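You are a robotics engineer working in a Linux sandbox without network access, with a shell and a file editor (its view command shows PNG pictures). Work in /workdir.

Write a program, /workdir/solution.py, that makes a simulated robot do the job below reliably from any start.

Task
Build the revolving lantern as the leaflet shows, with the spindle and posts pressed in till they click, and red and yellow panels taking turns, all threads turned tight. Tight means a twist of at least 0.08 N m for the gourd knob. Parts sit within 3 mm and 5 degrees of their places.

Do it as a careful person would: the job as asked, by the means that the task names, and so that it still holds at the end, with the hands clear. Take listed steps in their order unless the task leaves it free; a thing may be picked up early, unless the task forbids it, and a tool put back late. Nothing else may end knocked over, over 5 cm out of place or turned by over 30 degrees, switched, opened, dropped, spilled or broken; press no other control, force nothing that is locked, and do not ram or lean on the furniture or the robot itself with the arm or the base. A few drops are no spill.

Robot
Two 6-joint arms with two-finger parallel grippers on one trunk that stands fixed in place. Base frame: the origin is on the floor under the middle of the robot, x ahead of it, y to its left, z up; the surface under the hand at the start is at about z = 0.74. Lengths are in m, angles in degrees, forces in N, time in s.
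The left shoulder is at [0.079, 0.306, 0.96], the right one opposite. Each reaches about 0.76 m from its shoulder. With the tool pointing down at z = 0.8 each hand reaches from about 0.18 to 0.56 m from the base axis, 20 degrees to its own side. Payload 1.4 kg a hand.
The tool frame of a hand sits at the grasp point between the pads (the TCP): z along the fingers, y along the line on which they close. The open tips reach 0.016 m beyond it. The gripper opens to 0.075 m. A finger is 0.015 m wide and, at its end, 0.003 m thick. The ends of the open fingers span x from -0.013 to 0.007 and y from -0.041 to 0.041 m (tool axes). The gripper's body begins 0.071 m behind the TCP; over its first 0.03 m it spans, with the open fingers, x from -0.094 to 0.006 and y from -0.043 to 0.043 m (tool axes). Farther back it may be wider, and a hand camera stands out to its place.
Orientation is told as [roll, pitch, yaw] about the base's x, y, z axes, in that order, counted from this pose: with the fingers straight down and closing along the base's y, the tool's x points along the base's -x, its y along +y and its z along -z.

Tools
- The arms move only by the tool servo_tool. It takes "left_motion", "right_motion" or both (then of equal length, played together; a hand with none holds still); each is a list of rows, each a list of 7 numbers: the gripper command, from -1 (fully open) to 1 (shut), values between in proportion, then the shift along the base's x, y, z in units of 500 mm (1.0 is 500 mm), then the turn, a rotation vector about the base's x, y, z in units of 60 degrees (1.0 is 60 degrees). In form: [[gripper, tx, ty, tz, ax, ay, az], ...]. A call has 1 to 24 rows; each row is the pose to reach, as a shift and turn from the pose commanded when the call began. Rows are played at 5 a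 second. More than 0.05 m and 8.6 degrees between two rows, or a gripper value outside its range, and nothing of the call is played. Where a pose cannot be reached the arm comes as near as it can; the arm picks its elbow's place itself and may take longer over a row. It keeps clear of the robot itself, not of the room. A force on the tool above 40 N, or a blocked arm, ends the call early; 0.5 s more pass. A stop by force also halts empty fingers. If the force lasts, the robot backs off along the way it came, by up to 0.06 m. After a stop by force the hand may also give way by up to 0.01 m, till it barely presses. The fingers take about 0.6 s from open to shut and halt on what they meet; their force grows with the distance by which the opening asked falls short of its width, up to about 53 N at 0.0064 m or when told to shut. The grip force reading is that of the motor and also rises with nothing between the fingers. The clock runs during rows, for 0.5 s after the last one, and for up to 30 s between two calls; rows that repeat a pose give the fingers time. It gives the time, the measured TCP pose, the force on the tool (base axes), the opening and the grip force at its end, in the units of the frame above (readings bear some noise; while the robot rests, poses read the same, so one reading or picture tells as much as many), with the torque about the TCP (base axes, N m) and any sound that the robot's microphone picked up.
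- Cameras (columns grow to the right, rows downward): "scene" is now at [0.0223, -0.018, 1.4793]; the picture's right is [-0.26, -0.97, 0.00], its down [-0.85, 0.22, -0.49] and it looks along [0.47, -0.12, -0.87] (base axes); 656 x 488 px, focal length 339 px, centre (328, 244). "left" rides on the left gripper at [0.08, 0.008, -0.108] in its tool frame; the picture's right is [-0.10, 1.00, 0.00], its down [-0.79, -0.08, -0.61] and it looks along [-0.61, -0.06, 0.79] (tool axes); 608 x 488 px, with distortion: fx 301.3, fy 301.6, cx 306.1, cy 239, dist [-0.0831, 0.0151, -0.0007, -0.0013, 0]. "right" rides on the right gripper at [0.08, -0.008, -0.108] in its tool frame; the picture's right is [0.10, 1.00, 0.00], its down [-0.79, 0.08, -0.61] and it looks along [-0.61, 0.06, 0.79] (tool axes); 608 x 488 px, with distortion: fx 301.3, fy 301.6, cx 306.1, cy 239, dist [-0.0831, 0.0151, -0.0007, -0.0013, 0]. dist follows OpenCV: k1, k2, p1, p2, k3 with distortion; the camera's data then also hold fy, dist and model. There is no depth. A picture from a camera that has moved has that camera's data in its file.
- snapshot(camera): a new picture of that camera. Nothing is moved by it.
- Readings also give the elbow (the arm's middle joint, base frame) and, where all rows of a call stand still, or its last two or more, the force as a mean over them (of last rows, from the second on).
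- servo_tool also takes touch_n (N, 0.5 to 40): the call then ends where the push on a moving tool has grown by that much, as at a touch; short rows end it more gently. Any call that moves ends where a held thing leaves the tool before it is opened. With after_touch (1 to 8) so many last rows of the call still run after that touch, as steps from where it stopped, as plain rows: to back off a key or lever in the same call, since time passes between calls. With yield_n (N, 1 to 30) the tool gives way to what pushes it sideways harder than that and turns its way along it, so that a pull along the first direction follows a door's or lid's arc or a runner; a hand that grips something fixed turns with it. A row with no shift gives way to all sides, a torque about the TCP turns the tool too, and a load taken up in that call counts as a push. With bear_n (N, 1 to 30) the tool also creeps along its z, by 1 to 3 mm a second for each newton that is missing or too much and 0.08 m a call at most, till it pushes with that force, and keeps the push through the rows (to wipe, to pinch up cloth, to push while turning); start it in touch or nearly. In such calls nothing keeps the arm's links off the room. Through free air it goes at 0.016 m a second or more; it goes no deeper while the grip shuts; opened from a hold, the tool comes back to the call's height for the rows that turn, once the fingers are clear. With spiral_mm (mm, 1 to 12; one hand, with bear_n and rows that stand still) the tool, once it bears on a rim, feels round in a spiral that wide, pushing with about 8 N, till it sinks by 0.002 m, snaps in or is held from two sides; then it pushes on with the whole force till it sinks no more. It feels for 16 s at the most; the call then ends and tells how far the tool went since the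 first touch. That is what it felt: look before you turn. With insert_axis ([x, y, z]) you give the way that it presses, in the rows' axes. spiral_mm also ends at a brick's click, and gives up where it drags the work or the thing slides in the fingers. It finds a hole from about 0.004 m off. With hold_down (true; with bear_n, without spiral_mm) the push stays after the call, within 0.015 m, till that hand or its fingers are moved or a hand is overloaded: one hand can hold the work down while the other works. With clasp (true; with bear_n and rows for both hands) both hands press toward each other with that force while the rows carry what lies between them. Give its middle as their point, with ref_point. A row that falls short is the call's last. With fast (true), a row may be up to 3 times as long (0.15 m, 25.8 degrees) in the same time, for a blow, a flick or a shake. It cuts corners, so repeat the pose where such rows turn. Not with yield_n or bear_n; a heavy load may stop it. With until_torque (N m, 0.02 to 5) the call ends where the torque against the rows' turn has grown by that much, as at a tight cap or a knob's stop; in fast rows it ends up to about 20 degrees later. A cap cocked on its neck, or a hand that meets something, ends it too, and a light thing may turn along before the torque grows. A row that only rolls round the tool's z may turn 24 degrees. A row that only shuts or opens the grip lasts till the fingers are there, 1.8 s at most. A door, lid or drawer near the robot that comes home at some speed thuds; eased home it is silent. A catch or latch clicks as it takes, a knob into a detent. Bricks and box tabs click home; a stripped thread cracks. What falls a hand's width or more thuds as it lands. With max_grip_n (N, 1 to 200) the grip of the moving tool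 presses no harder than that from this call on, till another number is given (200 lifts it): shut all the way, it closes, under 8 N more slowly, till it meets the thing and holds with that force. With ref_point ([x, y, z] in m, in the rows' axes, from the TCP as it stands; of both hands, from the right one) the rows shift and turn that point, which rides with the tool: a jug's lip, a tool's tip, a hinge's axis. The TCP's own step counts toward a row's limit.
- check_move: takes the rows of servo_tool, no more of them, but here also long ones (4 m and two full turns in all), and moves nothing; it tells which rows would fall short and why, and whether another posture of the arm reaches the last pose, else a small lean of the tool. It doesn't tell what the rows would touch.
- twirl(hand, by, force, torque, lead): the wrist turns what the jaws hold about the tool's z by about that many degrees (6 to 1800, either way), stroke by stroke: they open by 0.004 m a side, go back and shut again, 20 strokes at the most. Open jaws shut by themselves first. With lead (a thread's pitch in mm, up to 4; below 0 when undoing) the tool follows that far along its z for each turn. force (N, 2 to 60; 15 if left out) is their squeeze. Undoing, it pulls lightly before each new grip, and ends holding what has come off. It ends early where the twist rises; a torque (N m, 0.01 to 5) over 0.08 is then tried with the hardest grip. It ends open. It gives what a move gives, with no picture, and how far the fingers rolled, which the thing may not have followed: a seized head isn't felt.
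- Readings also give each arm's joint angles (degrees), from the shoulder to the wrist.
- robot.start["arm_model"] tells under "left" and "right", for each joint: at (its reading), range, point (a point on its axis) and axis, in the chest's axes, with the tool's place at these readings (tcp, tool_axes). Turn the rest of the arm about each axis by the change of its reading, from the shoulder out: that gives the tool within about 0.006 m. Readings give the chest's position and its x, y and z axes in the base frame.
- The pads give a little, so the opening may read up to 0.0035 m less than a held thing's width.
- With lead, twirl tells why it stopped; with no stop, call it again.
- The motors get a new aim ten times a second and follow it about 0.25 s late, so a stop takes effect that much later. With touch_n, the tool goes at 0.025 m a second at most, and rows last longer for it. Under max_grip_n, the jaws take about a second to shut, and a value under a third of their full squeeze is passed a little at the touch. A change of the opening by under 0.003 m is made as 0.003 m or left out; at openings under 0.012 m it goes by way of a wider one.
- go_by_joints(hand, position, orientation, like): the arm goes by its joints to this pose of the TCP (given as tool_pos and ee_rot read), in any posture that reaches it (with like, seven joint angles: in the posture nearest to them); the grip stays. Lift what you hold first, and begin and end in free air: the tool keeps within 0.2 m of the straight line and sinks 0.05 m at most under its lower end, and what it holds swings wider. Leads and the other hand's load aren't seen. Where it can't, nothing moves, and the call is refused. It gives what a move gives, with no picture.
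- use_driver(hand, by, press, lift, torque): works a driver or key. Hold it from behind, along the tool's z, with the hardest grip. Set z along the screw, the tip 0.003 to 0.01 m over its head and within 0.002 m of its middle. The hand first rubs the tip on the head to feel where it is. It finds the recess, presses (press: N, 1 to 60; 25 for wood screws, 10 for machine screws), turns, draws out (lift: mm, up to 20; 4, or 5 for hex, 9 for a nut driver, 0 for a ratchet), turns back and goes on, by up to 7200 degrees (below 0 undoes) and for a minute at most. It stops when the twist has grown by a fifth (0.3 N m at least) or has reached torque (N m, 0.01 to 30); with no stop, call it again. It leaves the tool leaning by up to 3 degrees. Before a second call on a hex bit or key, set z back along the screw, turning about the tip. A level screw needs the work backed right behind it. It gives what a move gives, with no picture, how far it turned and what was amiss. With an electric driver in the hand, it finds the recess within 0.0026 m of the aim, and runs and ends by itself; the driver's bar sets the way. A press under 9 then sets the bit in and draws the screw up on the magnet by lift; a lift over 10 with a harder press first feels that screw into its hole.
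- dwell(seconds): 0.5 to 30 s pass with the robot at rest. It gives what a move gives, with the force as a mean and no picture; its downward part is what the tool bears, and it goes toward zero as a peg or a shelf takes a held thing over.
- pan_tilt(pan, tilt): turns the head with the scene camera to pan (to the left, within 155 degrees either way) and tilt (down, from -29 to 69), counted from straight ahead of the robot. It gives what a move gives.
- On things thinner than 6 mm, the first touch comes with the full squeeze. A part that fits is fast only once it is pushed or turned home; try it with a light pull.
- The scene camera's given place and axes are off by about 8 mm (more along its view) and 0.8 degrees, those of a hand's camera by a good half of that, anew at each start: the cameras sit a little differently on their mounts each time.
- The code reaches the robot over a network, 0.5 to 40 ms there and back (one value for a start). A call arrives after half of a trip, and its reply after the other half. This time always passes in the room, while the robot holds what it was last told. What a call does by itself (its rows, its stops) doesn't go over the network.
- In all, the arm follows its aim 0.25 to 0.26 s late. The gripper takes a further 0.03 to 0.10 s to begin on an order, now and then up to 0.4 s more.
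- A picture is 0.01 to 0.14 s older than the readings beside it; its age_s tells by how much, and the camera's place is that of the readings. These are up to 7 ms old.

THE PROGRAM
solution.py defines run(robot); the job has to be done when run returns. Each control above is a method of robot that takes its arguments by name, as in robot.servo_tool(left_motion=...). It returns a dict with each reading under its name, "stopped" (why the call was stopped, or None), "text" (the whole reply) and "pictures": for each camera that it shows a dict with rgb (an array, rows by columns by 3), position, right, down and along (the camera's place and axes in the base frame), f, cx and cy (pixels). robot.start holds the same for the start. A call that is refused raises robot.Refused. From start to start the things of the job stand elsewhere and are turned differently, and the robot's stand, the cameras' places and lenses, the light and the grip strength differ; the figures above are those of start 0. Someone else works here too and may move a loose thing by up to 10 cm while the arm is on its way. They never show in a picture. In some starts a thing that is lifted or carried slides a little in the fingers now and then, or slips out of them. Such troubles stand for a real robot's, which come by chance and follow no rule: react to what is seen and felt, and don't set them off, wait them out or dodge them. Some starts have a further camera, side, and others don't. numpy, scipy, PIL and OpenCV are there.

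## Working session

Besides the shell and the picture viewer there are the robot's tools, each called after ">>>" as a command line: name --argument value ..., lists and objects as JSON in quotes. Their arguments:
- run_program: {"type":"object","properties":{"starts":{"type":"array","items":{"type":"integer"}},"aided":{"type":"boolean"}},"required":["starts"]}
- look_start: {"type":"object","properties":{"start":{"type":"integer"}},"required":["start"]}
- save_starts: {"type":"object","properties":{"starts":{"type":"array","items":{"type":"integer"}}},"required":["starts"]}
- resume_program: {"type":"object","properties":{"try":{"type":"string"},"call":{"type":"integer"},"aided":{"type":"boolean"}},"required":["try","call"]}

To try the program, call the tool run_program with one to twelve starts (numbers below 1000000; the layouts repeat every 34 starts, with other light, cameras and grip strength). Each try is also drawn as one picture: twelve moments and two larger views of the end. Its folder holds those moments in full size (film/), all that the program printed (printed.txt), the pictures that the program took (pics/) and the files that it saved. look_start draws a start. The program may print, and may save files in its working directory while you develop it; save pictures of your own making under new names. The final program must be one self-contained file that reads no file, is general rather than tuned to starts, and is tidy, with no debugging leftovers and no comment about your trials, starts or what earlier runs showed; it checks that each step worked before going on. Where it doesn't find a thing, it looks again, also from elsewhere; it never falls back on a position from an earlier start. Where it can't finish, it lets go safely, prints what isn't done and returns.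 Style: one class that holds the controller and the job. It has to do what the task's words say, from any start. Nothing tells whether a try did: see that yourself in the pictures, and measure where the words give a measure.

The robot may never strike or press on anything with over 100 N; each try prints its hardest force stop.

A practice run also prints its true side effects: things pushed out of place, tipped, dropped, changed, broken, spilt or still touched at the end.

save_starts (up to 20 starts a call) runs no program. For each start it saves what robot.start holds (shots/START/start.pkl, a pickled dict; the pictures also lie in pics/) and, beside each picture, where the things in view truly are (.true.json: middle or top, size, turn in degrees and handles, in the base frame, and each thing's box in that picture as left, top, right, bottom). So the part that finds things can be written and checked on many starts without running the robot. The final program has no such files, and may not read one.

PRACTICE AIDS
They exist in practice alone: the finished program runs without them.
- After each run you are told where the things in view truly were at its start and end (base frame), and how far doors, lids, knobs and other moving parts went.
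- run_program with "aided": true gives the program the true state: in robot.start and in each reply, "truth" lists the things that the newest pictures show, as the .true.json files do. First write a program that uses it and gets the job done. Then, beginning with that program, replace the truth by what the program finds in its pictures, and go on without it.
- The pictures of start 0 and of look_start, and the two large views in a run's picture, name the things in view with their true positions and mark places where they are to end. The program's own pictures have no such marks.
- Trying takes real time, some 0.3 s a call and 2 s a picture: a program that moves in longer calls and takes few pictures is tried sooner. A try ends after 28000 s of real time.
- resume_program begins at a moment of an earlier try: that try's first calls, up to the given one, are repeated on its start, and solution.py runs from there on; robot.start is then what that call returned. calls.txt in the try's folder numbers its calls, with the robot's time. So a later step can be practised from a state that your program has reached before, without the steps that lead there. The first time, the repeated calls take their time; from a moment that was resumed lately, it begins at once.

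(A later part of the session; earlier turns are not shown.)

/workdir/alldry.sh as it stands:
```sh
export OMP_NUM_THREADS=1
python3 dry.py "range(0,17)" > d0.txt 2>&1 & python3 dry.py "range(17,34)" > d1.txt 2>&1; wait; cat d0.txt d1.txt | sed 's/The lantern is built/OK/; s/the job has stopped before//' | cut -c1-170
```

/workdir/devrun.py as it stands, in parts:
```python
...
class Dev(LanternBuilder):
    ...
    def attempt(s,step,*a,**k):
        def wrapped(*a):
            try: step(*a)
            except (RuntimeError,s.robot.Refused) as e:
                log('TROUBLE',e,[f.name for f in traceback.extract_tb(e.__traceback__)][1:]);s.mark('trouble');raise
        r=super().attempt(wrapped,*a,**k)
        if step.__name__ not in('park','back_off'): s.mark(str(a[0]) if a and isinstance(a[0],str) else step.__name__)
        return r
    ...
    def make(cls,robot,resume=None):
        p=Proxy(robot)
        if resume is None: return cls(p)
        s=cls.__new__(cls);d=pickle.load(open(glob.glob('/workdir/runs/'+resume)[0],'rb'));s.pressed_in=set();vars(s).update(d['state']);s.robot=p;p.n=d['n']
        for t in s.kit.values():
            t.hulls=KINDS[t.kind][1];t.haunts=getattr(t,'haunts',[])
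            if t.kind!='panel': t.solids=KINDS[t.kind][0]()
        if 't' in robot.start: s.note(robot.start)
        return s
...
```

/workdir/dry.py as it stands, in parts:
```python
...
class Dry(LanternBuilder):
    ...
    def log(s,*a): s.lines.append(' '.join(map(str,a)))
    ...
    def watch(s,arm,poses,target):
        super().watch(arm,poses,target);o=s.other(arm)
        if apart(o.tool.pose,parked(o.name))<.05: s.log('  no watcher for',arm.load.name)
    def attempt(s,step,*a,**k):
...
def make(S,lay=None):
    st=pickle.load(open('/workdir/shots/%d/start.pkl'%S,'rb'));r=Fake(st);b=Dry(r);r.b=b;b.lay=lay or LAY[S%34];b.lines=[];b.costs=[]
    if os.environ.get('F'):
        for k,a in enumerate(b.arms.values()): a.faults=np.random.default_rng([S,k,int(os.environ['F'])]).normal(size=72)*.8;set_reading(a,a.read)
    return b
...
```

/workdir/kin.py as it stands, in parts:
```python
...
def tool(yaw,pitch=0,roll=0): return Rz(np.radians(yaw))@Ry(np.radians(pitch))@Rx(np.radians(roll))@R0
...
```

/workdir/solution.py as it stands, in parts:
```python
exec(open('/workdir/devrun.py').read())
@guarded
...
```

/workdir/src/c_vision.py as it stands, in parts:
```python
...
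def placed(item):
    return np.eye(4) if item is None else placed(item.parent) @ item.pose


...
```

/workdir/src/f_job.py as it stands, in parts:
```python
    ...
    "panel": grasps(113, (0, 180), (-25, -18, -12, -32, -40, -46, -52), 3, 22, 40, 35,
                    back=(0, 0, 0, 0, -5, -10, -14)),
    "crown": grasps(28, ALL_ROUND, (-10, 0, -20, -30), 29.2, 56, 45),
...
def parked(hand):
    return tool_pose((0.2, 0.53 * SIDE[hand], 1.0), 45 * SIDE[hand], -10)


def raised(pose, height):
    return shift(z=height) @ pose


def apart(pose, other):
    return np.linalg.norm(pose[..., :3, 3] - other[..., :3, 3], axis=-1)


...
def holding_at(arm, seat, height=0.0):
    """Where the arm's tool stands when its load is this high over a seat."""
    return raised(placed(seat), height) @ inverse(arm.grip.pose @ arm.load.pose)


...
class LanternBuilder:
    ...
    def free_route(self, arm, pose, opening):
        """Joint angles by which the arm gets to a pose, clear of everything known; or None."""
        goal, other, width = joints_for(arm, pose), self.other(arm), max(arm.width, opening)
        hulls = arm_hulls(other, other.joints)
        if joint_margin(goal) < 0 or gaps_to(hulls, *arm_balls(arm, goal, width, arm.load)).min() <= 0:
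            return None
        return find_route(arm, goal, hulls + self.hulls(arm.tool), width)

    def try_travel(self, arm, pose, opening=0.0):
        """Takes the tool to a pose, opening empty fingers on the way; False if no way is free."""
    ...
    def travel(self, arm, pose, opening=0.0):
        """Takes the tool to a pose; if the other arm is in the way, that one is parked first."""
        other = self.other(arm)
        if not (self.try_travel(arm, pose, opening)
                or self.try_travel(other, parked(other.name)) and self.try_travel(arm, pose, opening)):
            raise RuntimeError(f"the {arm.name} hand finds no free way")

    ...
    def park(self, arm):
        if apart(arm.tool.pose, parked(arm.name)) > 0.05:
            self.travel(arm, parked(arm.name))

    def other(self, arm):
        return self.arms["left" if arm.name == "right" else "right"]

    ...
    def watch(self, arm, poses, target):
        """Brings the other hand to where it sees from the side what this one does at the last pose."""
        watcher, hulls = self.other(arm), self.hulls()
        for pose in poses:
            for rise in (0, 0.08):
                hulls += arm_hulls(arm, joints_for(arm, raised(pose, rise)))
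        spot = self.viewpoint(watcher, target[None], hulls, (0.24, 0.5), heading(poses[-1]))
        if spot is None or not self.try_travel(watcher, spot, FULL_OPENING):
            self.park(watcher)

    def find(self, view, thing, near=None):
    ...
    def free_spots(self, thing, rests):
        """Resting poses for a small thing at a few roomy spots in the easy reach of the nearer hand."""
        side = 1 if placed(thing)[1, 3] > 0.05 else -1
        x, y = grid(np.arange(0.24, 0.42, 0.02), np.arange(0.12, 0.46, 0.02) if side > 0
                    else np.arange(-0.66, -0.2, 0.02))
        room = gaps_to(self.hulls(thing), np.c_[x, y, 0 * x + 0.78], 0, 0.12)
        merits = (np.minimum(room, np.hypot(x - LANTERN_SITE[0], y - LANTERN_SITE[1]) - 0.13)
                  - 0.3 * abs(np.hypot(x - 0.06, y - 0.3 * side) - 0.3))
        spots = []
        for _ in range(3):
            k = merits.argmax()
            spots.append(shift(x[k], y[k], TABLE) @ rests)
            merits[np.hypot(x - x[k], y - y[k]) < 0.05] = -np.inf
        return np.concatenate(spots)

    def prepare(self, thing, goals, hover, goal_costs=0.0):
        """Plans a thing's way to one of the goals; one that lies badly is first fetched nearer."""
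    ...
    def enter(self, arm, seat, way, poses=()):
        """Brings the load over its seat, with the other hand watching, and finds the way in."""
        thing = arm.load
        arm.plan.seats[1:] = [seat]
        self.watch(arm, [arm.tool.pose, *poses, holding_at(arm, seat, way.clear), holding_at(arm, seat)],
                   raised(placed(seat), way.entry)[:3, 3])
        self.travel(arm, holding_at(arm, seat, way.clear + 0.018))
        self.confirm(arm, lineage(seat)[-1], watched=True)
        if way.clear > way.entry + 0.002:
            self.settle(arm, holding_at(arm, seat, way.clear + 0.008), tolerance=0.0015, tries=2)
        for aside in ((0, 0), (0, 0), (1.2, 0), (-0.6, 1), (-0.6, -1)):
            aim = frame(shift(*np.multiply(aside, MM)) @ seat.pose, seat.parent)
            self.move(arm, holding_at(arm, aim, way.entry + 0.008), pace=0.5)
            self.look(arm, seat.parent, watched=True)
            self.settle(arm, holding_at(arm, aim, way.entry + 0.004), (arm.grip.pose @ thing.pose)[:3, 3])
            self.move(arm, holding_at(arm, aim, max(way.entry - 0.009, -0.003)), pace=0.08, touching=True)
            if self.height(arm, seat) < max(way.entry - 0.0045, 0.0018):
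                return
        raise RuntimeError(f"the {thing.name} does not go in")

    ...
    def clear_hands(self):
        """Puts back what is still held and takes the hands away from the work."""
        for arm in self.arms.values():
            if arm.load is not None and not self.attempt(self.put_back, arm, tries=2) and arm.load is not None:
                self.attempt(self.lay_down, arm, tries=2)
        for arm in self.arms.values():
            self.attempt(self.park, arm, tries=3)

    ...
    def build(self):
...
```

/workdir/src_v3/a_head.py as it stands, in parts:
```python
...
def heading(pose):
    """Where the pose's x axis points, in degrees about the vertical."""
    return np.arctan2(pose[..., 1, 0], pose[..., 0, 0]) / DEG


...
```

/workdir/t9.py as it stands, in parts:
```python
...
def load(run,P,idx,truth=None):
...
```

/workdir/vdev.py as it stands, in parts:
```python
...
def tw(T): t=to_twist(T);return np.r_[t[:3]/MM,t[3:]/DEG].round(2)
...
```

```bash
cd /workdir && sed -i 's/back=(0, 0, 0, 0, -5, -10, -14)/back=(0, 0, 0, 0, -5, -9, -12)/' src/f_job.py && cat > t36.py <<'E'
from dry import *
class W(Dry):
    def viewpoint(s,arm,targets,hulls,dist,across=None):
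        r=super().viewpoint(arm,targets,hulls,dist,across)
        if across is not None:
            held=s.other(arm).load.name
            if r is None or s.free_route(arm,r,FULL_OPENING) is None:
                again=[Dry.viewpoint(s,arm,targets,hulls,dist,across) for _ in range(5)]
                print(held,arm.name,'none' if r is None else 'no route',[None if a is None else s.free_route(arm,a,FULL_OPENING) is not None for a in again],tw(arm.tool.pose@FINGERS_DOWN),r is not None and tw(r@FINGERS_DOWN))
        return r
import dry;dry.Dry0=Dry
for F,S in((1,3),(1,12),(1,14),(1,15),(1,17),(1,19)):
    os.environ['F']=str(F);b=make(S);b.__class__=W;print(S);b.build()
E
python3 t36.py
```

```text
3
panel 5 left none [True, True, True, True, True] [ 309.01  133.67 1032.61  -29.88  -29.29  -87.54] False
The lantern is built.
12
crown left none [None, None, None, None, None] [199.98 530.04 999.99   3.93  -9.48  44.88] False
The lantern is built.
14
crown left none [None, None, None, None, None] [199.73 530.12 999.74   4.    -9.48  44.93] False
The lantern is built.
15
crown left none [None, None, None, None, None] [199.99 529.99 999.97   3.93  -9.48  44.88] False
The lantern is built.
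17
crown right none [True, None, None, True, True] [ 365.18 -105.57  919.34   10.3   -23.58   46.45] False
The lantern is built.
19
crown left none [None, None, None, None, None] [199.97 529.97 999.99   3.93  -9.48  44.88] False
The lantern is built.
```

```bash
cd /workdir && python3 - <<'E'
p='src/f_job.py';s=open(p).read()
def rep(a,b,n=1):
    global s
    assert s.count(a)==n,(a,s.count(a));s=s.replace(a,b)
rep('''        """Brings the other hand to where it sees from the side what this one does at the last pose."""
        watcher, hulls = self.other(arm), self.hulls()
        for pose in poses:
''','''        """Brings the other hand, if it can, to see from the side what this one does at the last pose."""
        watcher, hulls = self.other(arm), self.hulls()
        for pose in [arm.tool.pose, *poses]:
''')
rep('''        spot = self.viewpoint(watcher, target[None], hulls, (0.24, 0.5), heading(poses[-1]))
        if spot is None or not self.try_travel(watcher, spot, FULL_OPENING):
            self.park(watcher)
''','''        for _ in range(3):
            spot = self.viewpoint(watcher, target[None], hulls, (0.24, 0.5), heading(poses[-1]))
            if spot is not None and self.try_travel(watcher, spot, FULL_OPENING):
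                return True
        self.park(watcher)
        return False
''')
rep('''        self.watch(arm, [arm.tool.pose, *poses, holding_at(arm, seat, way.clear), holding_at(arm, seat)],
                   raised(placed(seat), way.entry)[:3, 3])
        self.travel(arm, holding_at(arm, seat, way.clear + 0.018))
''','''        poses = [*poses, holding_at(arm, seat, way.clear), holding_at(arm, seat)]
        mouth = raised(placed(seat), way.entry)[:3, 3]
        watching = self.watch(arm, poses, mouth)
        self.travel(arm, holding_at(arm, seat, way.clear + 0.018))
        if not watching:
            self.watch(arm, poses, mouth)
''')
open(p,'w').write(s)
s=open('dry.py').read()
rep('''        super().watch(arm,poses,target);o=s.other(arm)
        if apart(o.tool.pose,parked(o.name))<.05: s.log('  no watcher for',arm.load.name)''','''        r=super().watch(arm,poses,target)
        if not r and apart(arm.tool.pose,poses[-2])<.03: s.log('  no watcher for',arm.load.name)
        return r''')
open('dry.py','w').write(s)
s=open('devrun.py').read()
rep("s.pressed_in=set();","s.pressed_in=set();s.generator=np.random.default_rng(0);")
open('devrun.py','w').write(s)
E
F=4 bash alldry.sh | grep -v "^[0-9]* OK"; cat solution.py
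```

```text
      no watcher for crown
      TROUBLE () no hand can bring the knob to its place ['stand_knob', 'prepare']
      TROUBLE () no hand can bring the knob to its place ['stand_knob', 'prepare']
exec(open('/workdir/devrun.py').read())
@guarded
def run(robot):
    Dev.make(robot).build()
```

```bash
cd /workdir && ls runs | tail -5; ls runs/023*132*/ | grep mark_ | tail -12 | tr '\n' ' '; cat > solution.py <<'E'
exec(open('/workdir/devrun.py').read())
@guarded
def run(robot):
    b=Dev.make(robot,'023*132*/mark_crown_548.pkl')
    print(b.attempt(b.screw_knob));b.clear_hands()
E
(nohup sh -c 'while true; do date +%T; top -b -n1 | sed -n "8,11p" | cut -c1-90; sleep 120; done' > top.log 2>&1 &)
```

```text
020_start5
021_start5
022_start5
023_start102
023_start132
mark_screw_knob_606.pkl mark_spindle_052.pkl mark_survey_008.pkl mark_trouble_070.pkl mark_trouble_087.pkl mark_trouble_095.pkl mark_trouble_566.pkl mark_trouble_577.pkl mark_trouble_600.pkl mark_trouble_602.pkl mark_trouble_604.pkl mark_trouble_606.pkl 
```

```bash
cd /workdir && cat > solution.py <<'E'
exec(open('/workdir/devrun.py').read())
@guarded
def run(robot):
    Dev.make(robot).build()
E
```

```text
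(no output)
```

>>> run_program --starts '[213,216,228,205]'

```text
start 213: the program ran to its end; ended at 642 s after 580 calls; force stops 0; side effects: none; picture: runs/024_start213/film.png
truly, at the start (base frame, m): lantern base middle [0.427, -0.094, 0.756], turned -2.0 degrees; candle ring middle [0.325, -0.423, 0.756], turned -76.0 degrees; paper rotor middle [0.254, -0.273, 0.778], turned -88.0 degrees; red lantern panel middle [0.51, -0.272, 0.81], turned 0.0 degrees; yellow lantern panel middle [0.51, -0.356, 0.81], turned 0.0 degrees; red lantern panel middle [0.51, -0.31, 0.81], turned 0.0 degrees; yellow lantern panel middle [0.51, -0.398, 0.81], turned 0.0 degrees; red lantern panel middle [0.51, -0.436, 0.81], turned 0.0 degrees; yellow lantern panel middle [0.51, -0.478, 0.81], turned 0.0 degrees; lantern crown middle [0.334, 0.18, 0.762], turned -105.0 degrees; lantern spindle middle [0.515, 0.06, 0.806], turned -90.0 degrees; grooved post middle [0.515, 0.3, 0.824], turned -90.0 degrees; grooved post middle [0.515, 0.26, 0.824], turned -90.0 degrees; grooved post middle [0.515, 0.22, 0.824], turned -90.0 degrees; grooved post middle [0.515, 0.18, 0.824], turned -90.0 degrees; grooved post middle [0.515, 0.14, 0.824], turned -90.0 degrees
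truly, at the end (base frame, m): lantern base middle [0.309, -0.078, 0.756], turned -20.0 degrees; candle ring middle [0.309, -0.077, 0.775], turned -51.0 degrees; paper rotor middle [0.309, -0.078, 0.857], turned -20.0 degrees; red lantern panel middle [0.386, -0.064, 0.835], turned 100.0 degrees; yellow lantern panel middle [0.336, -0.005, 0.835], turned -20.0 degrees; red lantern panel middle [0.282, -0.151, 0.835], turned -20.0 degrees; yellow lantern panel middle [0.232, -0.091, 0.835], turned 99.0 degrees; red lantern panel middle [0.259, -0.018, 0.835], turned 39.0 degrees; yellow lantern panel middle [0.359, -0.138, 0.835], turned 40.0 degrees; lantern crown middle [0.309, -0.078, 0.923], turned -141.0 degrees; grooved post middle [0.294, 0.011, 0.837], turned -141.0 degrees; grooved post middle [0.378, -0.021, 0.837], turned -80.0 degrees; grooved post middle [0.224, -0.047, 0.837], turned -80.0 degrees; grooved post middle [0.393, -0.109, 0.837], turned 160.0 degrees; grooved post middle [0.239, -0.136, 0.837], turned -80.0 degrees; grooved post middle [0.324, -0.167, 0.837], turned -140.0 degrees
The lantern is built.

start 216: the program ran to its end; ended at 666 s after 589 calls; force stops 0; side effects: none; picture: runs/024_start216/film.png
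truly, at the start (base frame, m): lantern base middle [0.397, -0.165, 0.756], turned -178.0 degrees; candle ring middle [0.303, -0.631, 0.756], turned 132.0 degrees; paper rotor middle [0.45, -0.668, 0.778], turned -64.0 degrees; red lantern panel middle [0.46, -0.322, 0.81], turned 0.0 degrees; yellow lantern panel middle [0.46, -0.406, 0.81], turned 0.0 degrees; red lantern panel middle [0.46, -0.36, 0.81], turned 0.0 degrees; yellow lantern panel middle [0.46, -0.448, 0.81], turned 0.0 degrees; red lantern panel middle [0.46, -0.486, 0.81], turned 0.0 degrees; yellow lantern panel middle [0.46, -0.528, 0.81], turned 0.0 degrees; lantern crown middle [0.264, 0.135, 0.762], turned -87.0 degrees; lantern spindle middle [0.465, 0.01, 0.806], turned -90.0 degrees; grooved post middle [0.465, 0.25, 0.824], turned -90.0 degrees; grooved post middle [0.465, 0.21, 0.824], turned -90.0 degrees; grooved post middle [0.465, 0.17, 0.824], turned -90.0 degrees; grooved post middle [0.465, 0.13, 0.824], turned -90.0 degrees; grooved post middle [0.465, 0.09, 0.824], turned -90.0 degrees
truly, at the end (base frame, m): lantern base middle [0.295, -0.119, 0.756], turned 158.0 degrees; candle ring middle [0.295, -0.119, 0.775], turned -97.0 degrees; paper rotor middle [0.295, -0.119, 0.857], turned 19.0 degrees; red lantern panel middle [0.324, -0.046, 0.835], turned -22.0 degrees; yellow lantern panel middle [0.372, -0.107, 0.835], turned 98.0 degrees; red lantern panel middle [0.217, -0.13, 0.835], turned 98.0 degrees; yellow lantern panel middle [0.266, -0.191, 0.835], turned -22.0 degrees; red lantern panel middle [0.343, -0.18, 0.835], turned 38.0 degrees; yellow lantern panel middle [0.247, -0.058, 0.835], turned 38.0 degrees; lantern crown middle [0.295, -0.119, 0.923], turned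 -142.0 degrees; grooved post middle [0.282, -0.03, 0.837], turned -141.0 degrees; grooved post middle [0.365, -0.063, 0.837], turned -82.0 degrees; grooved post middle [0.211, -0.085, 0.837], turned -82.0 degrees; grooved post middle [0.378, -0.152, 0.837], turned -83.0 degrees; grooved post middle [0.224, -0.174, 0.837], turned -82.0 degrees; grooved post middle [0.307, -0.208, 0.837], turned -143.0 degrees
Trouble: the ring is not where it was.
Trouble: the ring is not where it was.
The lantern is built.

start 228: the program ran to its end; ended at 656 s after 584 calls; force stops 0; side effects: none; picture: runs/024_start228/film.png
truly, at the start (base frame, m): lantern base middle [0.358, -0.045, 0.756], turned 79.0 degrees; candle ring middle [0.682, -0.39, 0.756], turned 104.0 degrees; paper rotor middle [0.356, -0.271, 0.778], turned -77.0 degrees; red lantern panel middle [0.51, -0.222, 0.81], turned 0.0 degrees; yellow lantern panel middle [0.51, -0.306, 0.81], turned 0.0 degrees; red lantern panel middle [0.51, -0.26, 0.81], turned 0.0 degrees; yellow lantern panel middle [0.51, -0.348, 0.81], turned 0.0 degrees; red lantern panel middle [0.51, -0.386, 0.81], turned 0.0 degrees; yellow lantern panel middle [0.51, -0.428, 0.81], turned 0.0 degrees; lantern crown middle [0.343, 0.27, 0.762], turned -105.0 degrees; lantern spindle middle [0.515, 0.11, 0.806], turned -90.0 degrees; grooved post middle [0.515, 0.35, 0.824], turned -90.0 degrees; grooved post middle [0.515, 0.31, 0.824], turned -90.0 degrees; grooved post middle [0.515, 0.27, 0.824], turned -90.0 degrees; grooved post middle [0.515, 0.23, 0.824], turned -90.0 degrees; grooved post middle [0.515, 0.19, 0.824], turned -90.0 degrees
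truly, at the end (base frame, m): lantern base middle [0.307, -0.065, 0.756], turned 103.0 degrees; paper rotor middle [0.306, -0.064, 0.857], turned -34.0 degrees; red lantern panel middle [0.284, -0.139, 0.835], turned -17.0 degrees; yellow lantern panel middle [0.33, 0.01, 0.835], turned -17.0 degrees; red lantern panel middle [0.382, -0.047, 0.835], turned 103.0 degrees; yellow lantern panel middle [0.231, -0.083, 0.835], turned 103.0 degrees; red lantern panel middle [0.254, -0.007, 0.835], turned 43.0 degrees; yellow lantern panel middle [0.36, -0.122, 0.835], turned 43.0 degrees; lantern crown middle [0.307, -0.065, 0.923], turned -138.0 degrees; grooved post middle [0.287, 0.023, 0.837], turned -136.0 degrees; grooved post middle [0.373, -0.004, 0.837], turned -77.0 degrees; grooved post middle [0.221, -0.038, 0.837], turned -78.0 degrees; grooved post middle [0.393, -0.092, 0.837], turned -77.0 degrees; grooved post middle [0.241, -0.126, 0.837], turned -77.0 degrees; grooved post middle [0.326, -0.153, 0.837], turned -136.0 degrees; gourd knob middle [0.307, -0.065, 0.957], turned 112.0 degrees
Trouble: the fingers have missed the ring.
The lantern is built.

start 205: the program ran to its end; ended at 664 s after 597 calls; force stops 0; side effects: none; picture: runs/024_start205/film.png
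truly, at the start (base frame, m): lantern base middle [0.36, -0.05, 0.756], turned -90.0 degrees; candle ring middle [0.401, -0.517, 0.756], turned -86.0 degrees; paper rotor middle [0.321, -0.38, 0.778], turned -80.0 degrees; red lantern panel middle [0.46, -0.222, 0.81], turned 0.0 degrees; yellow lantern panel middle [0.46, -0.306, 0.81], turned 0.0 degrees; red lantern panel middle [0.46, -0.26, 0.81], turned 0.0 degrees; yellow lantern panel middle [0.46, -0.348, 0.81], turned 0.0 degrees; red lantern panel middle [0.46, -0.386, 0.81], turned 0.0 degrees; yellow lantern panel middle [0.46, -0.428, 0.81], turned 0.0 degrees; lantern crown middle [0.291, 0.271, 0.762], turned -100.0 degrees; lantern spindle middle [0.465, 0.11, 0.806], turned -90.0 degrees; grooved post middle [0.465, 0.35, 0.824], turned -90.0 degrees; grooved post middle [0.465, 0.31, 0.824], turned -90.0 degrees; grooved post middle [0.465, 0.27, 0.824], turned -90.0 degrees; grooved post middle [0.465, 0.23, 0.824], turned -90.0 degrees; grooved post middle [0.465, 0.19, 0.824], turned -90.0 degrees
truly, at the end (base frame, m): lantern base middle [0.33, -0.059, 0.756], turned -79.0 degrees; candle ring middle [0.33, -0.058, 0.775], turned -34.0 degrees; paper rotor middle [0.33, -0.058, 0.857], turned -26.0 degrees; red lantern panel middle [0.406, -0.044, 0.835], turned 100.0 degrees; yellow lantern panel middle [0.356, 0.015, 0.835], turned -19.0 degrees; red lantern panel middle [0.304, -0.133, 0.835], turned -19.0 degrees; yellow lantern panel middle [0.253, -0.073, 0.835], turned 101.0 degrees; red lantern panel middle [0.279, 0.0, 0.835], turned 40.0 degrees; yellow lantern panel middle [0.381, -0.118, 0.835], turned 41.0 degrees; lantern crown middle [0.33, -0.059, 0.923], turned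 -80.0 degrees; lantern spindle middle [0.33, -0.059, 0.822], turned -148.0 degrees; grooved post middle [0.313, 0.03, 0.837], turned -139.0 degrees; grooved post middle [0.398, 0.0, 0.837], turned -79.0 degrees; grooved post middle [0.245, -0.029, 0.837], turned -80.0 degrees; grooved post middle [0.415, -0.088, 0.837], turned -80.0 degrees; grooved post middle [0.261, -0.117, 0.837], turned -80.0 degrees
The lantern is built.
```

```bash
cd /workdir; sed -n '6,10p;51,55p' top.log; for d in runs/024*; do echo $d $(stat -c %y $d/log.txt | cut -c12-19); grep "TROUBLE\|SLID" $d/log.txt | cut -c1-150; done
```

```text
15:22:01
    1 root      10 -10   66400  13932   9984 S   0.0   0.3   0:51.09 process_a+
    2 root      20   0       0      0      0 S   0.0   0.0   0:00.00 kthreadd
    3 root      20   0       0      0      0 S   0.0   0.0   0:00.00 pool_work+
    4 root       0 -20       0      0      0 I   0.0   0.0   0:00.00 kworker/R+
15:40:03
 5643 agent     20   0  562976 175316  56872 S  14.9   4.3   0:24.32 python3.13
 3396 root      20   0       0      0      0 I   5.0   0.0   0:40.22 kdamond.0
    1 root      10 -10   71200  17688   9984 S   0.0   0.4   0:55.22 process_a+
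    2 root      20   0       0      0      0 S   0.0   0.0   0:00.00 kthreadd
runs/024_start205 16:18:11
SLID post 5 [-0.54 -0.09  0.9  -0.12  0.26 -0.03]
runs/024_start213 16:15:45
SLID post 5 [-0.81 -0.07  0.8  -0.08  0.24  0.01]
runs/024_start216 16:19:24
TROUBLE the ring is not where it was ['mount', 'fetch', 'take', 'confirm']
TROUBLE the ring is not where it was ['mount', 'fetch', 'take', 'confirm']
SLID post 6 [-0.63 -0.16 -3.43  0.17  0.82 -0.13]
SLID panel 1 [ 2.38 -0.17  2.79  0.68  0.06 -0.13]
SLID crown [-1.94  0.14  0.69  0.79 13.81 -0.  ]
runs/024_start228 16:16:16
TROUBLE the fingers have missed the ring ['mount', 'fetch', 'prepare', 'relocate', 'take']
SLID post 5 [ 0.64 -0.09  0.08 -0.13 -0.42  0.01]
SLID post 5 [ 1.18  0.15  1.72  0.12 -0.05 -0.18]
```

View /workdir/runs/024_start213/film.png

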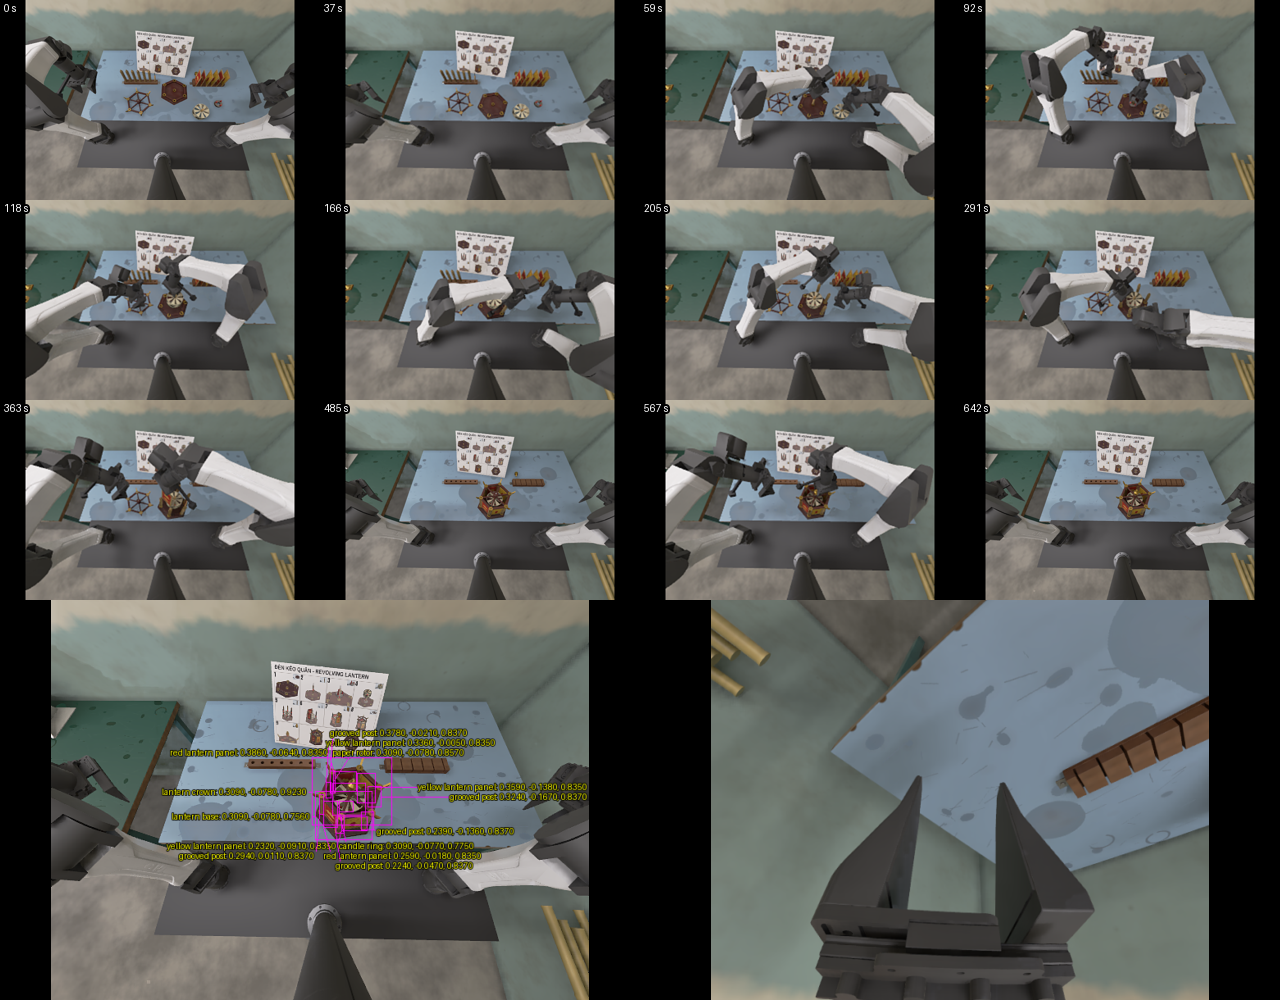

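```bash
cd /workdir && for d in runs/024*; do echo $d; grep -A16 "'max_grip_n': 40" $d/log.txt | grep -o "M\[[^]]*\] w[0-9.]*" | sed 's/M\[.*, //; s/\]//' | tr '\n' ' '; echo; grep "LOOK" $d/log.txt | tail -1 | grep -o "knob.*"; done; grep -B14 -m2 "TROUBLE" runs/024_start216/log.txt | grep -v "^  #" | cut -c1-200
```

```text
runs/024_start205
-0.08 w26.6 0.03 w26.6 0.09 w26.6 0.12 w26.6 0.21 w26.6 0.27 w26.6 0.04 w45.6 0.0 w45.6 0.01 w74.7 -0.05 w45.6 
knob:0.64/174(0.8)
runs/024_start213
-0.04 w26.5 0.02 w26.5 0.17 w26.5 0.16 w26.5 0.24 w26.5 0.27 w26.5 0.02 w45.5 0.02 w45.5 0.03 w74.6 0.01 w45.5 
knob:0.67/188(1.4)
runs/024_start216
-0.02 w26.6 0.0 w26.6 0.13 w26.6 0.16 w26.6 0.26 w26.6 0.31 w26.6 0.07 w45.6 -0.02 w45.6 -0.01 w74.9 0.01 w45.6 
knob:0.61/178(1.0)
runs/024_start228
-0.12 w26.5 0.04 w26.5 0.1 w26.5 0.16 w26.5 0.17 w26.5 0.21 w26.5 0.31 w26.5 0.05 w46.4 0.03 w46.4 0.0 w74.7 -0.02 w46.4 
knob:0.68/176(1.3)
rel spindle [-3.1  -1.52 -3.18 -0.47  0.82 -0.18] seen 0.69
LOOK #53 left 0.39s tool[-0.38 -0.09 -0.31 -0.01 -0.1   0.01]  all 0.76 base:0.88/1031(0.2) crown:0.84/243(0.3) rotor:0.68/19(0.3) postrack:0.77/47(0.4) panelrack:0.81/290(0.3) knob:0.97/96(0.2) spind
released spindle [-0.17  0.06  0.02 -0.11 -0.11 -0.08] seen 0.76
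=== MARK spindle call 53 t 67.6
PLAN ring 1 0.1s cost 7.2 right [ 318.04 -625.31  759.     16.85   12.38 -106.39] [ 302.67 -111.58  777.03  -15.53   13.27   98.07]
LOOK #55 right 0.17s tool[ 3.79  7.05 -1.08 -0.3   0.42 -0.38]  all 0.53 rotor:0.92/225(1.8) panelrack:0.44/16(0.3) ring:0.01/163(0.2)
FIND ring True 0.4s seen 0.68/147 [ 340.65 -688.6   740.     -0.      0.     43.52]
TROUBLE the ring is not where it was ['mount', 'fetch', 'take', 'confirm']
=== MARK trouble call 55 t 73.1
PLAN ring 1 0.0s cost 7.5 right [ 340.65 -688.6   759.     21.4     8.54 -135.09] [ 302.67 -111.58  777.03    3.3    17.8   -20.85]
LOOK #58 right 0.13s tool[ 0.25 -0.87  1.84  0.01  0.29 -0.05]  all 0.45 rotor:0.88/146(0.4) ring:0.05/155(1.4)
FIND ring True 0.5s seen 0.72/164 [ 348.46 -708.42  740.      0.     -0.     45.41]
TROUBLE the ring is not where it was ['mount', 'fetch', 'take', 'confirm']
```

```bash
cd /workdir && grep -B16 -A22 -m1 "TROUBLE" runs/024_start228/log.txt | cut -c1-190
```

```text
PLAN ring 1 0.0s cost inf
PLAN ring 1 0.0s cost inf
PLAN ring 1 0.0s cost 10.6 right [ 667.27 -379.04  768.7    15.71  -42.07   38.89] [ 255.81 -586.34  768.7   -30.25  -36.66  -74.86]
PLAN ring 1 0.0s cost 10.8 right [ 676.1  -409.5   768.7    12.65  -42.76   31.31] [ 225.01 -578.76  768.7   -33.28  -35.05  -82.37]
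  #51 t67.0  l 18rows g21 d[-108.7  606.4   91. ] r[  3.8  14.8 106.9] -> [ 191.   533.5 1007. ] F[0.0, 0.9, 0.2] M[0.01, 0.01, 0.01] w21.4  
  #52 t70.3  r 14rows g24 d[ 396.3 -126.2  -82.7] r[  4.7  -1.9 -29.6] -> [ 665.8 -379.5  813.1] F[1.7, -0.7, -0.2] M[0.0, 0.01, 0.01] w23.6  
LOOK #53 right 0.13s tool[-2.37  1.88  3.59 -0.49  0.13  0.22]  all 0.61 ring:0.61/214(1.4)
  #54 t71.2  r 1rows g24 d[-2.7 -3.9 -5.2] r[-0.2 -0.3 -2.3] -> [ 662.2 -381.3  802.4] F[5.6, -2.4, -0.1] M[0.01, 0.02, 0.0] w23.6  
  #55 t72.0  r 1rows g24 d[ 1.  -1.9  4.4] r[-0.4 -0.7 -0.3] -> [ 664.4 -383.9  809.8] F[3.4, -0.9, -0.7] M[0.04, 0.01, 0.0] w23.6  
  #56 t72.9  r 2rows g24 d[ -0.7   0.3 -32.5] r[0.3 0.4 0.1] -> [ 665.7 -384.9  786.5] F[5.2, -1.8, -0.4] M[0.0, 0.04, -0.01] w23.6  
LOOK #57 right 0.12s tool[-0.76  0.55  0.53 -0.12  0.04  0.04]  all 0.57 ring:0.57/197(0.9)
  #58 t73.8  r 1rows g24 d[ -2.4  -0.6 -10.8] r[ 0.3  0.7 -0.4] -> [ 662.2 -384.   773.4] F[3.1, -1.1, 0.5] M[0.0, 0.02, -0.01] w23.6  
  #59 t74.5  r 1rows g24 d[ 0.6 -1.   0.3] r[-0.  -0.   0.1] -> [ 662.5 -384.7  772. ] F[-4.7, 1.6, 0.5] M[-0.03, 0.01, 0.0] w23.6  
  #60 t75.5  r 1rows g0 d[0. 0. 0.] r[0. 0. 0.] -> [ 663.7 -384.6  772.8] F[1.9, -0.2, 0.5] M[0.0, -0.01, 0.02] w12.8  
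  #61 t76.4  r 1rows g24 d[0. 0. 0.] r[0. 0. 0.] -> [ 662.8 -385.2  773.3] F[0.1, -0.1, 0.8] M[-0.02, -0.01, -0.04] w23.8  
  #62 t77.5  r 2rows g24 d[ 0.2 -0.5 40.9] r[0.2 0.1 0.1] -> [ 660.3 -385.4  807.1] F[4.8, -0.5, -0.8] M[-0.07, 0.06, -0.01] w23.8  
TROUBLE the fingers have missed the ring ['mount', 'fetch', 'prepare', 'relocate', 'take']
=== MARK trouble call 62 t 77.5
PLAN ring 1 0.0s cost inf
PLAN ring 36 0.2s cost 7.2 right [ 686.42 -387.25  759.     -4.6    17.6    29.07] [310.75 -59.15 777.03   5.03  17.52 -31.8 ]
PLAN ring 1 0.0s cost inf
PLAN ring 1 0.0s cost inf
PLAN ring 1 0.0s cost 11.2 right [ 665.98 -379.31  768.7    14.7   -42.32   36.38] [ 256.42 -587.09  768.7   -31.25  -36.15  -77.35]
PLAN ring 1 0.0s cost 9.9 right [ 673.4  -410.15  768.7    11.63  -42.95   28.8 ] [ 226.01 -578.09  768.7   -34.28  -34.47  -84.85]
  #63 t78.9  r 3rows g24 d[  9.2 -31.1   5.4] r[-0.4 -0.7 -8. ] -> [ 671.7 -417.2  819.2] F[-0.5, -0.5, 0.1] M[-0.02, 0.06, 0.01] w23.8  
LOOK #64 right 0.11s tool[-1.1   0.75  0.92 -0.12 -0.03  0.07]  all 0.59 ring:0.59/188(2.2)
  #65 t79.8  r 1rows g24 d[-2.7 -3.  -8.9] r[-0.2  0.2 -0.1] -> [ 668.8 -419.6  807.4] F[-0.4, 0.2, 0.5] M[0.02, 0.02, 0.02] w23.8  
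  #66 t80.8  r 2rows g24 d[ -0.5  -0.1 -30.8] r[0.1 0.  0.1] -> [ 669.9 -419.5  781.7] F[-6.5, 2.1, 2.0] M[-0.01, -0.04, 0.01] w23.8  
LOOK #67 right 0.11s tool[-0.41 -0.11 -0.25 -0.02 -0.    0.03]  all 0.54 ring:0.54/169(0.4)
  #68 t81.7  r 1rows g24 d[-1.9  0.1 -7.5] r[ 0.2  0.2 -0. ] -> [ 668.3 -420.2  774.2] F[-2.4, 1.1, 1.2] M[0.01, 0.0, -0.05] w23.8  
  #69 t82.6  r 1rows g0 d[0. 0. 0.] r[0. 0. 0.] -> [ 668.6 -419.8  774.5] F[-3.3, 1.3, 1.6] M[0.03, -0.03, -0.01] w8.6  
  #70 t83.7  r 3rows g0 d[ 0.4  0.2 30.5] r[-0.  -0.   0.1] -> [ 663.4 -419.7  789.4] F[1.5, -0.9, -1.5] M[0.03, -0.02, -0.01] w8.6  
  #71 t88.9  r 23rows g0 d[-445.8 -166.1    8.9] r[   2.3    0.3 -120. ] -> [ 222.  -587.3  809.3] F[-0.2, 0.2, 1.3] M[0.02, 0.02, 0.0] w8.6  
  #72 t90.2  r 4rows g0 d[ -1.9   0.7 -31.9] r[-0.1  0.2 -0.1] -> [ 219.3 -585.1  776.3] F[0.3, -0.5, 0.7] M[0.01, 0.0, 0.01] w8.6  
rel ring [-1.05  0.86  5.01  0.43  0.12  0.08] seen 0.54
  #73 t91.0  r 1rows g0 d[-0. -0. -4.] r[-0. -0. -0.] -> [ 220.8 -587.5  775.4] F[0.0, 1.1, 1.4] M[0.04, 0.08, 0.0] w8.6  
rel ring [ 1.15  3.24  4.44  0.97 -0.44  0.04] seen 0.54
rel ring [ 1.15  3.24  4.44  0.97 -0.44  0.04] seen 0.54
  #74 t91.7  r 1rows g0 d[0.  0.  6.4] r[0. 0. 0.] -> [ 217.8 -584.4  776.2] F[-1.1, -1.0, -1.6] M[-0.03, 0.0, 0.01] w8.6  
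```

```bash
cd /workdir && free -m | head -2; grep python top.log | awk '{print $6}' | sort -n | tail -1; grep -h -o "'heard': '[a-z ]*'" runs/024*/log.txt | sort | uniq -c; python3 - <<'E'
from dry import *
import resource
b=make(24);b.build();print(resource.getrusage(resource.RUSAGE_SELF).ru_maxrss/1e3)
E
df -h . | tail -1; pkill -f "top -b"
```

```text
               total        used        free      shared  buff/cache   available
Mem:            3984         288        3776          13          86        3695
186668
     28 'heard': 'snap'
The lantern is built.
116.9
/dev/vda        252G  4.2G   77G   6% /
```

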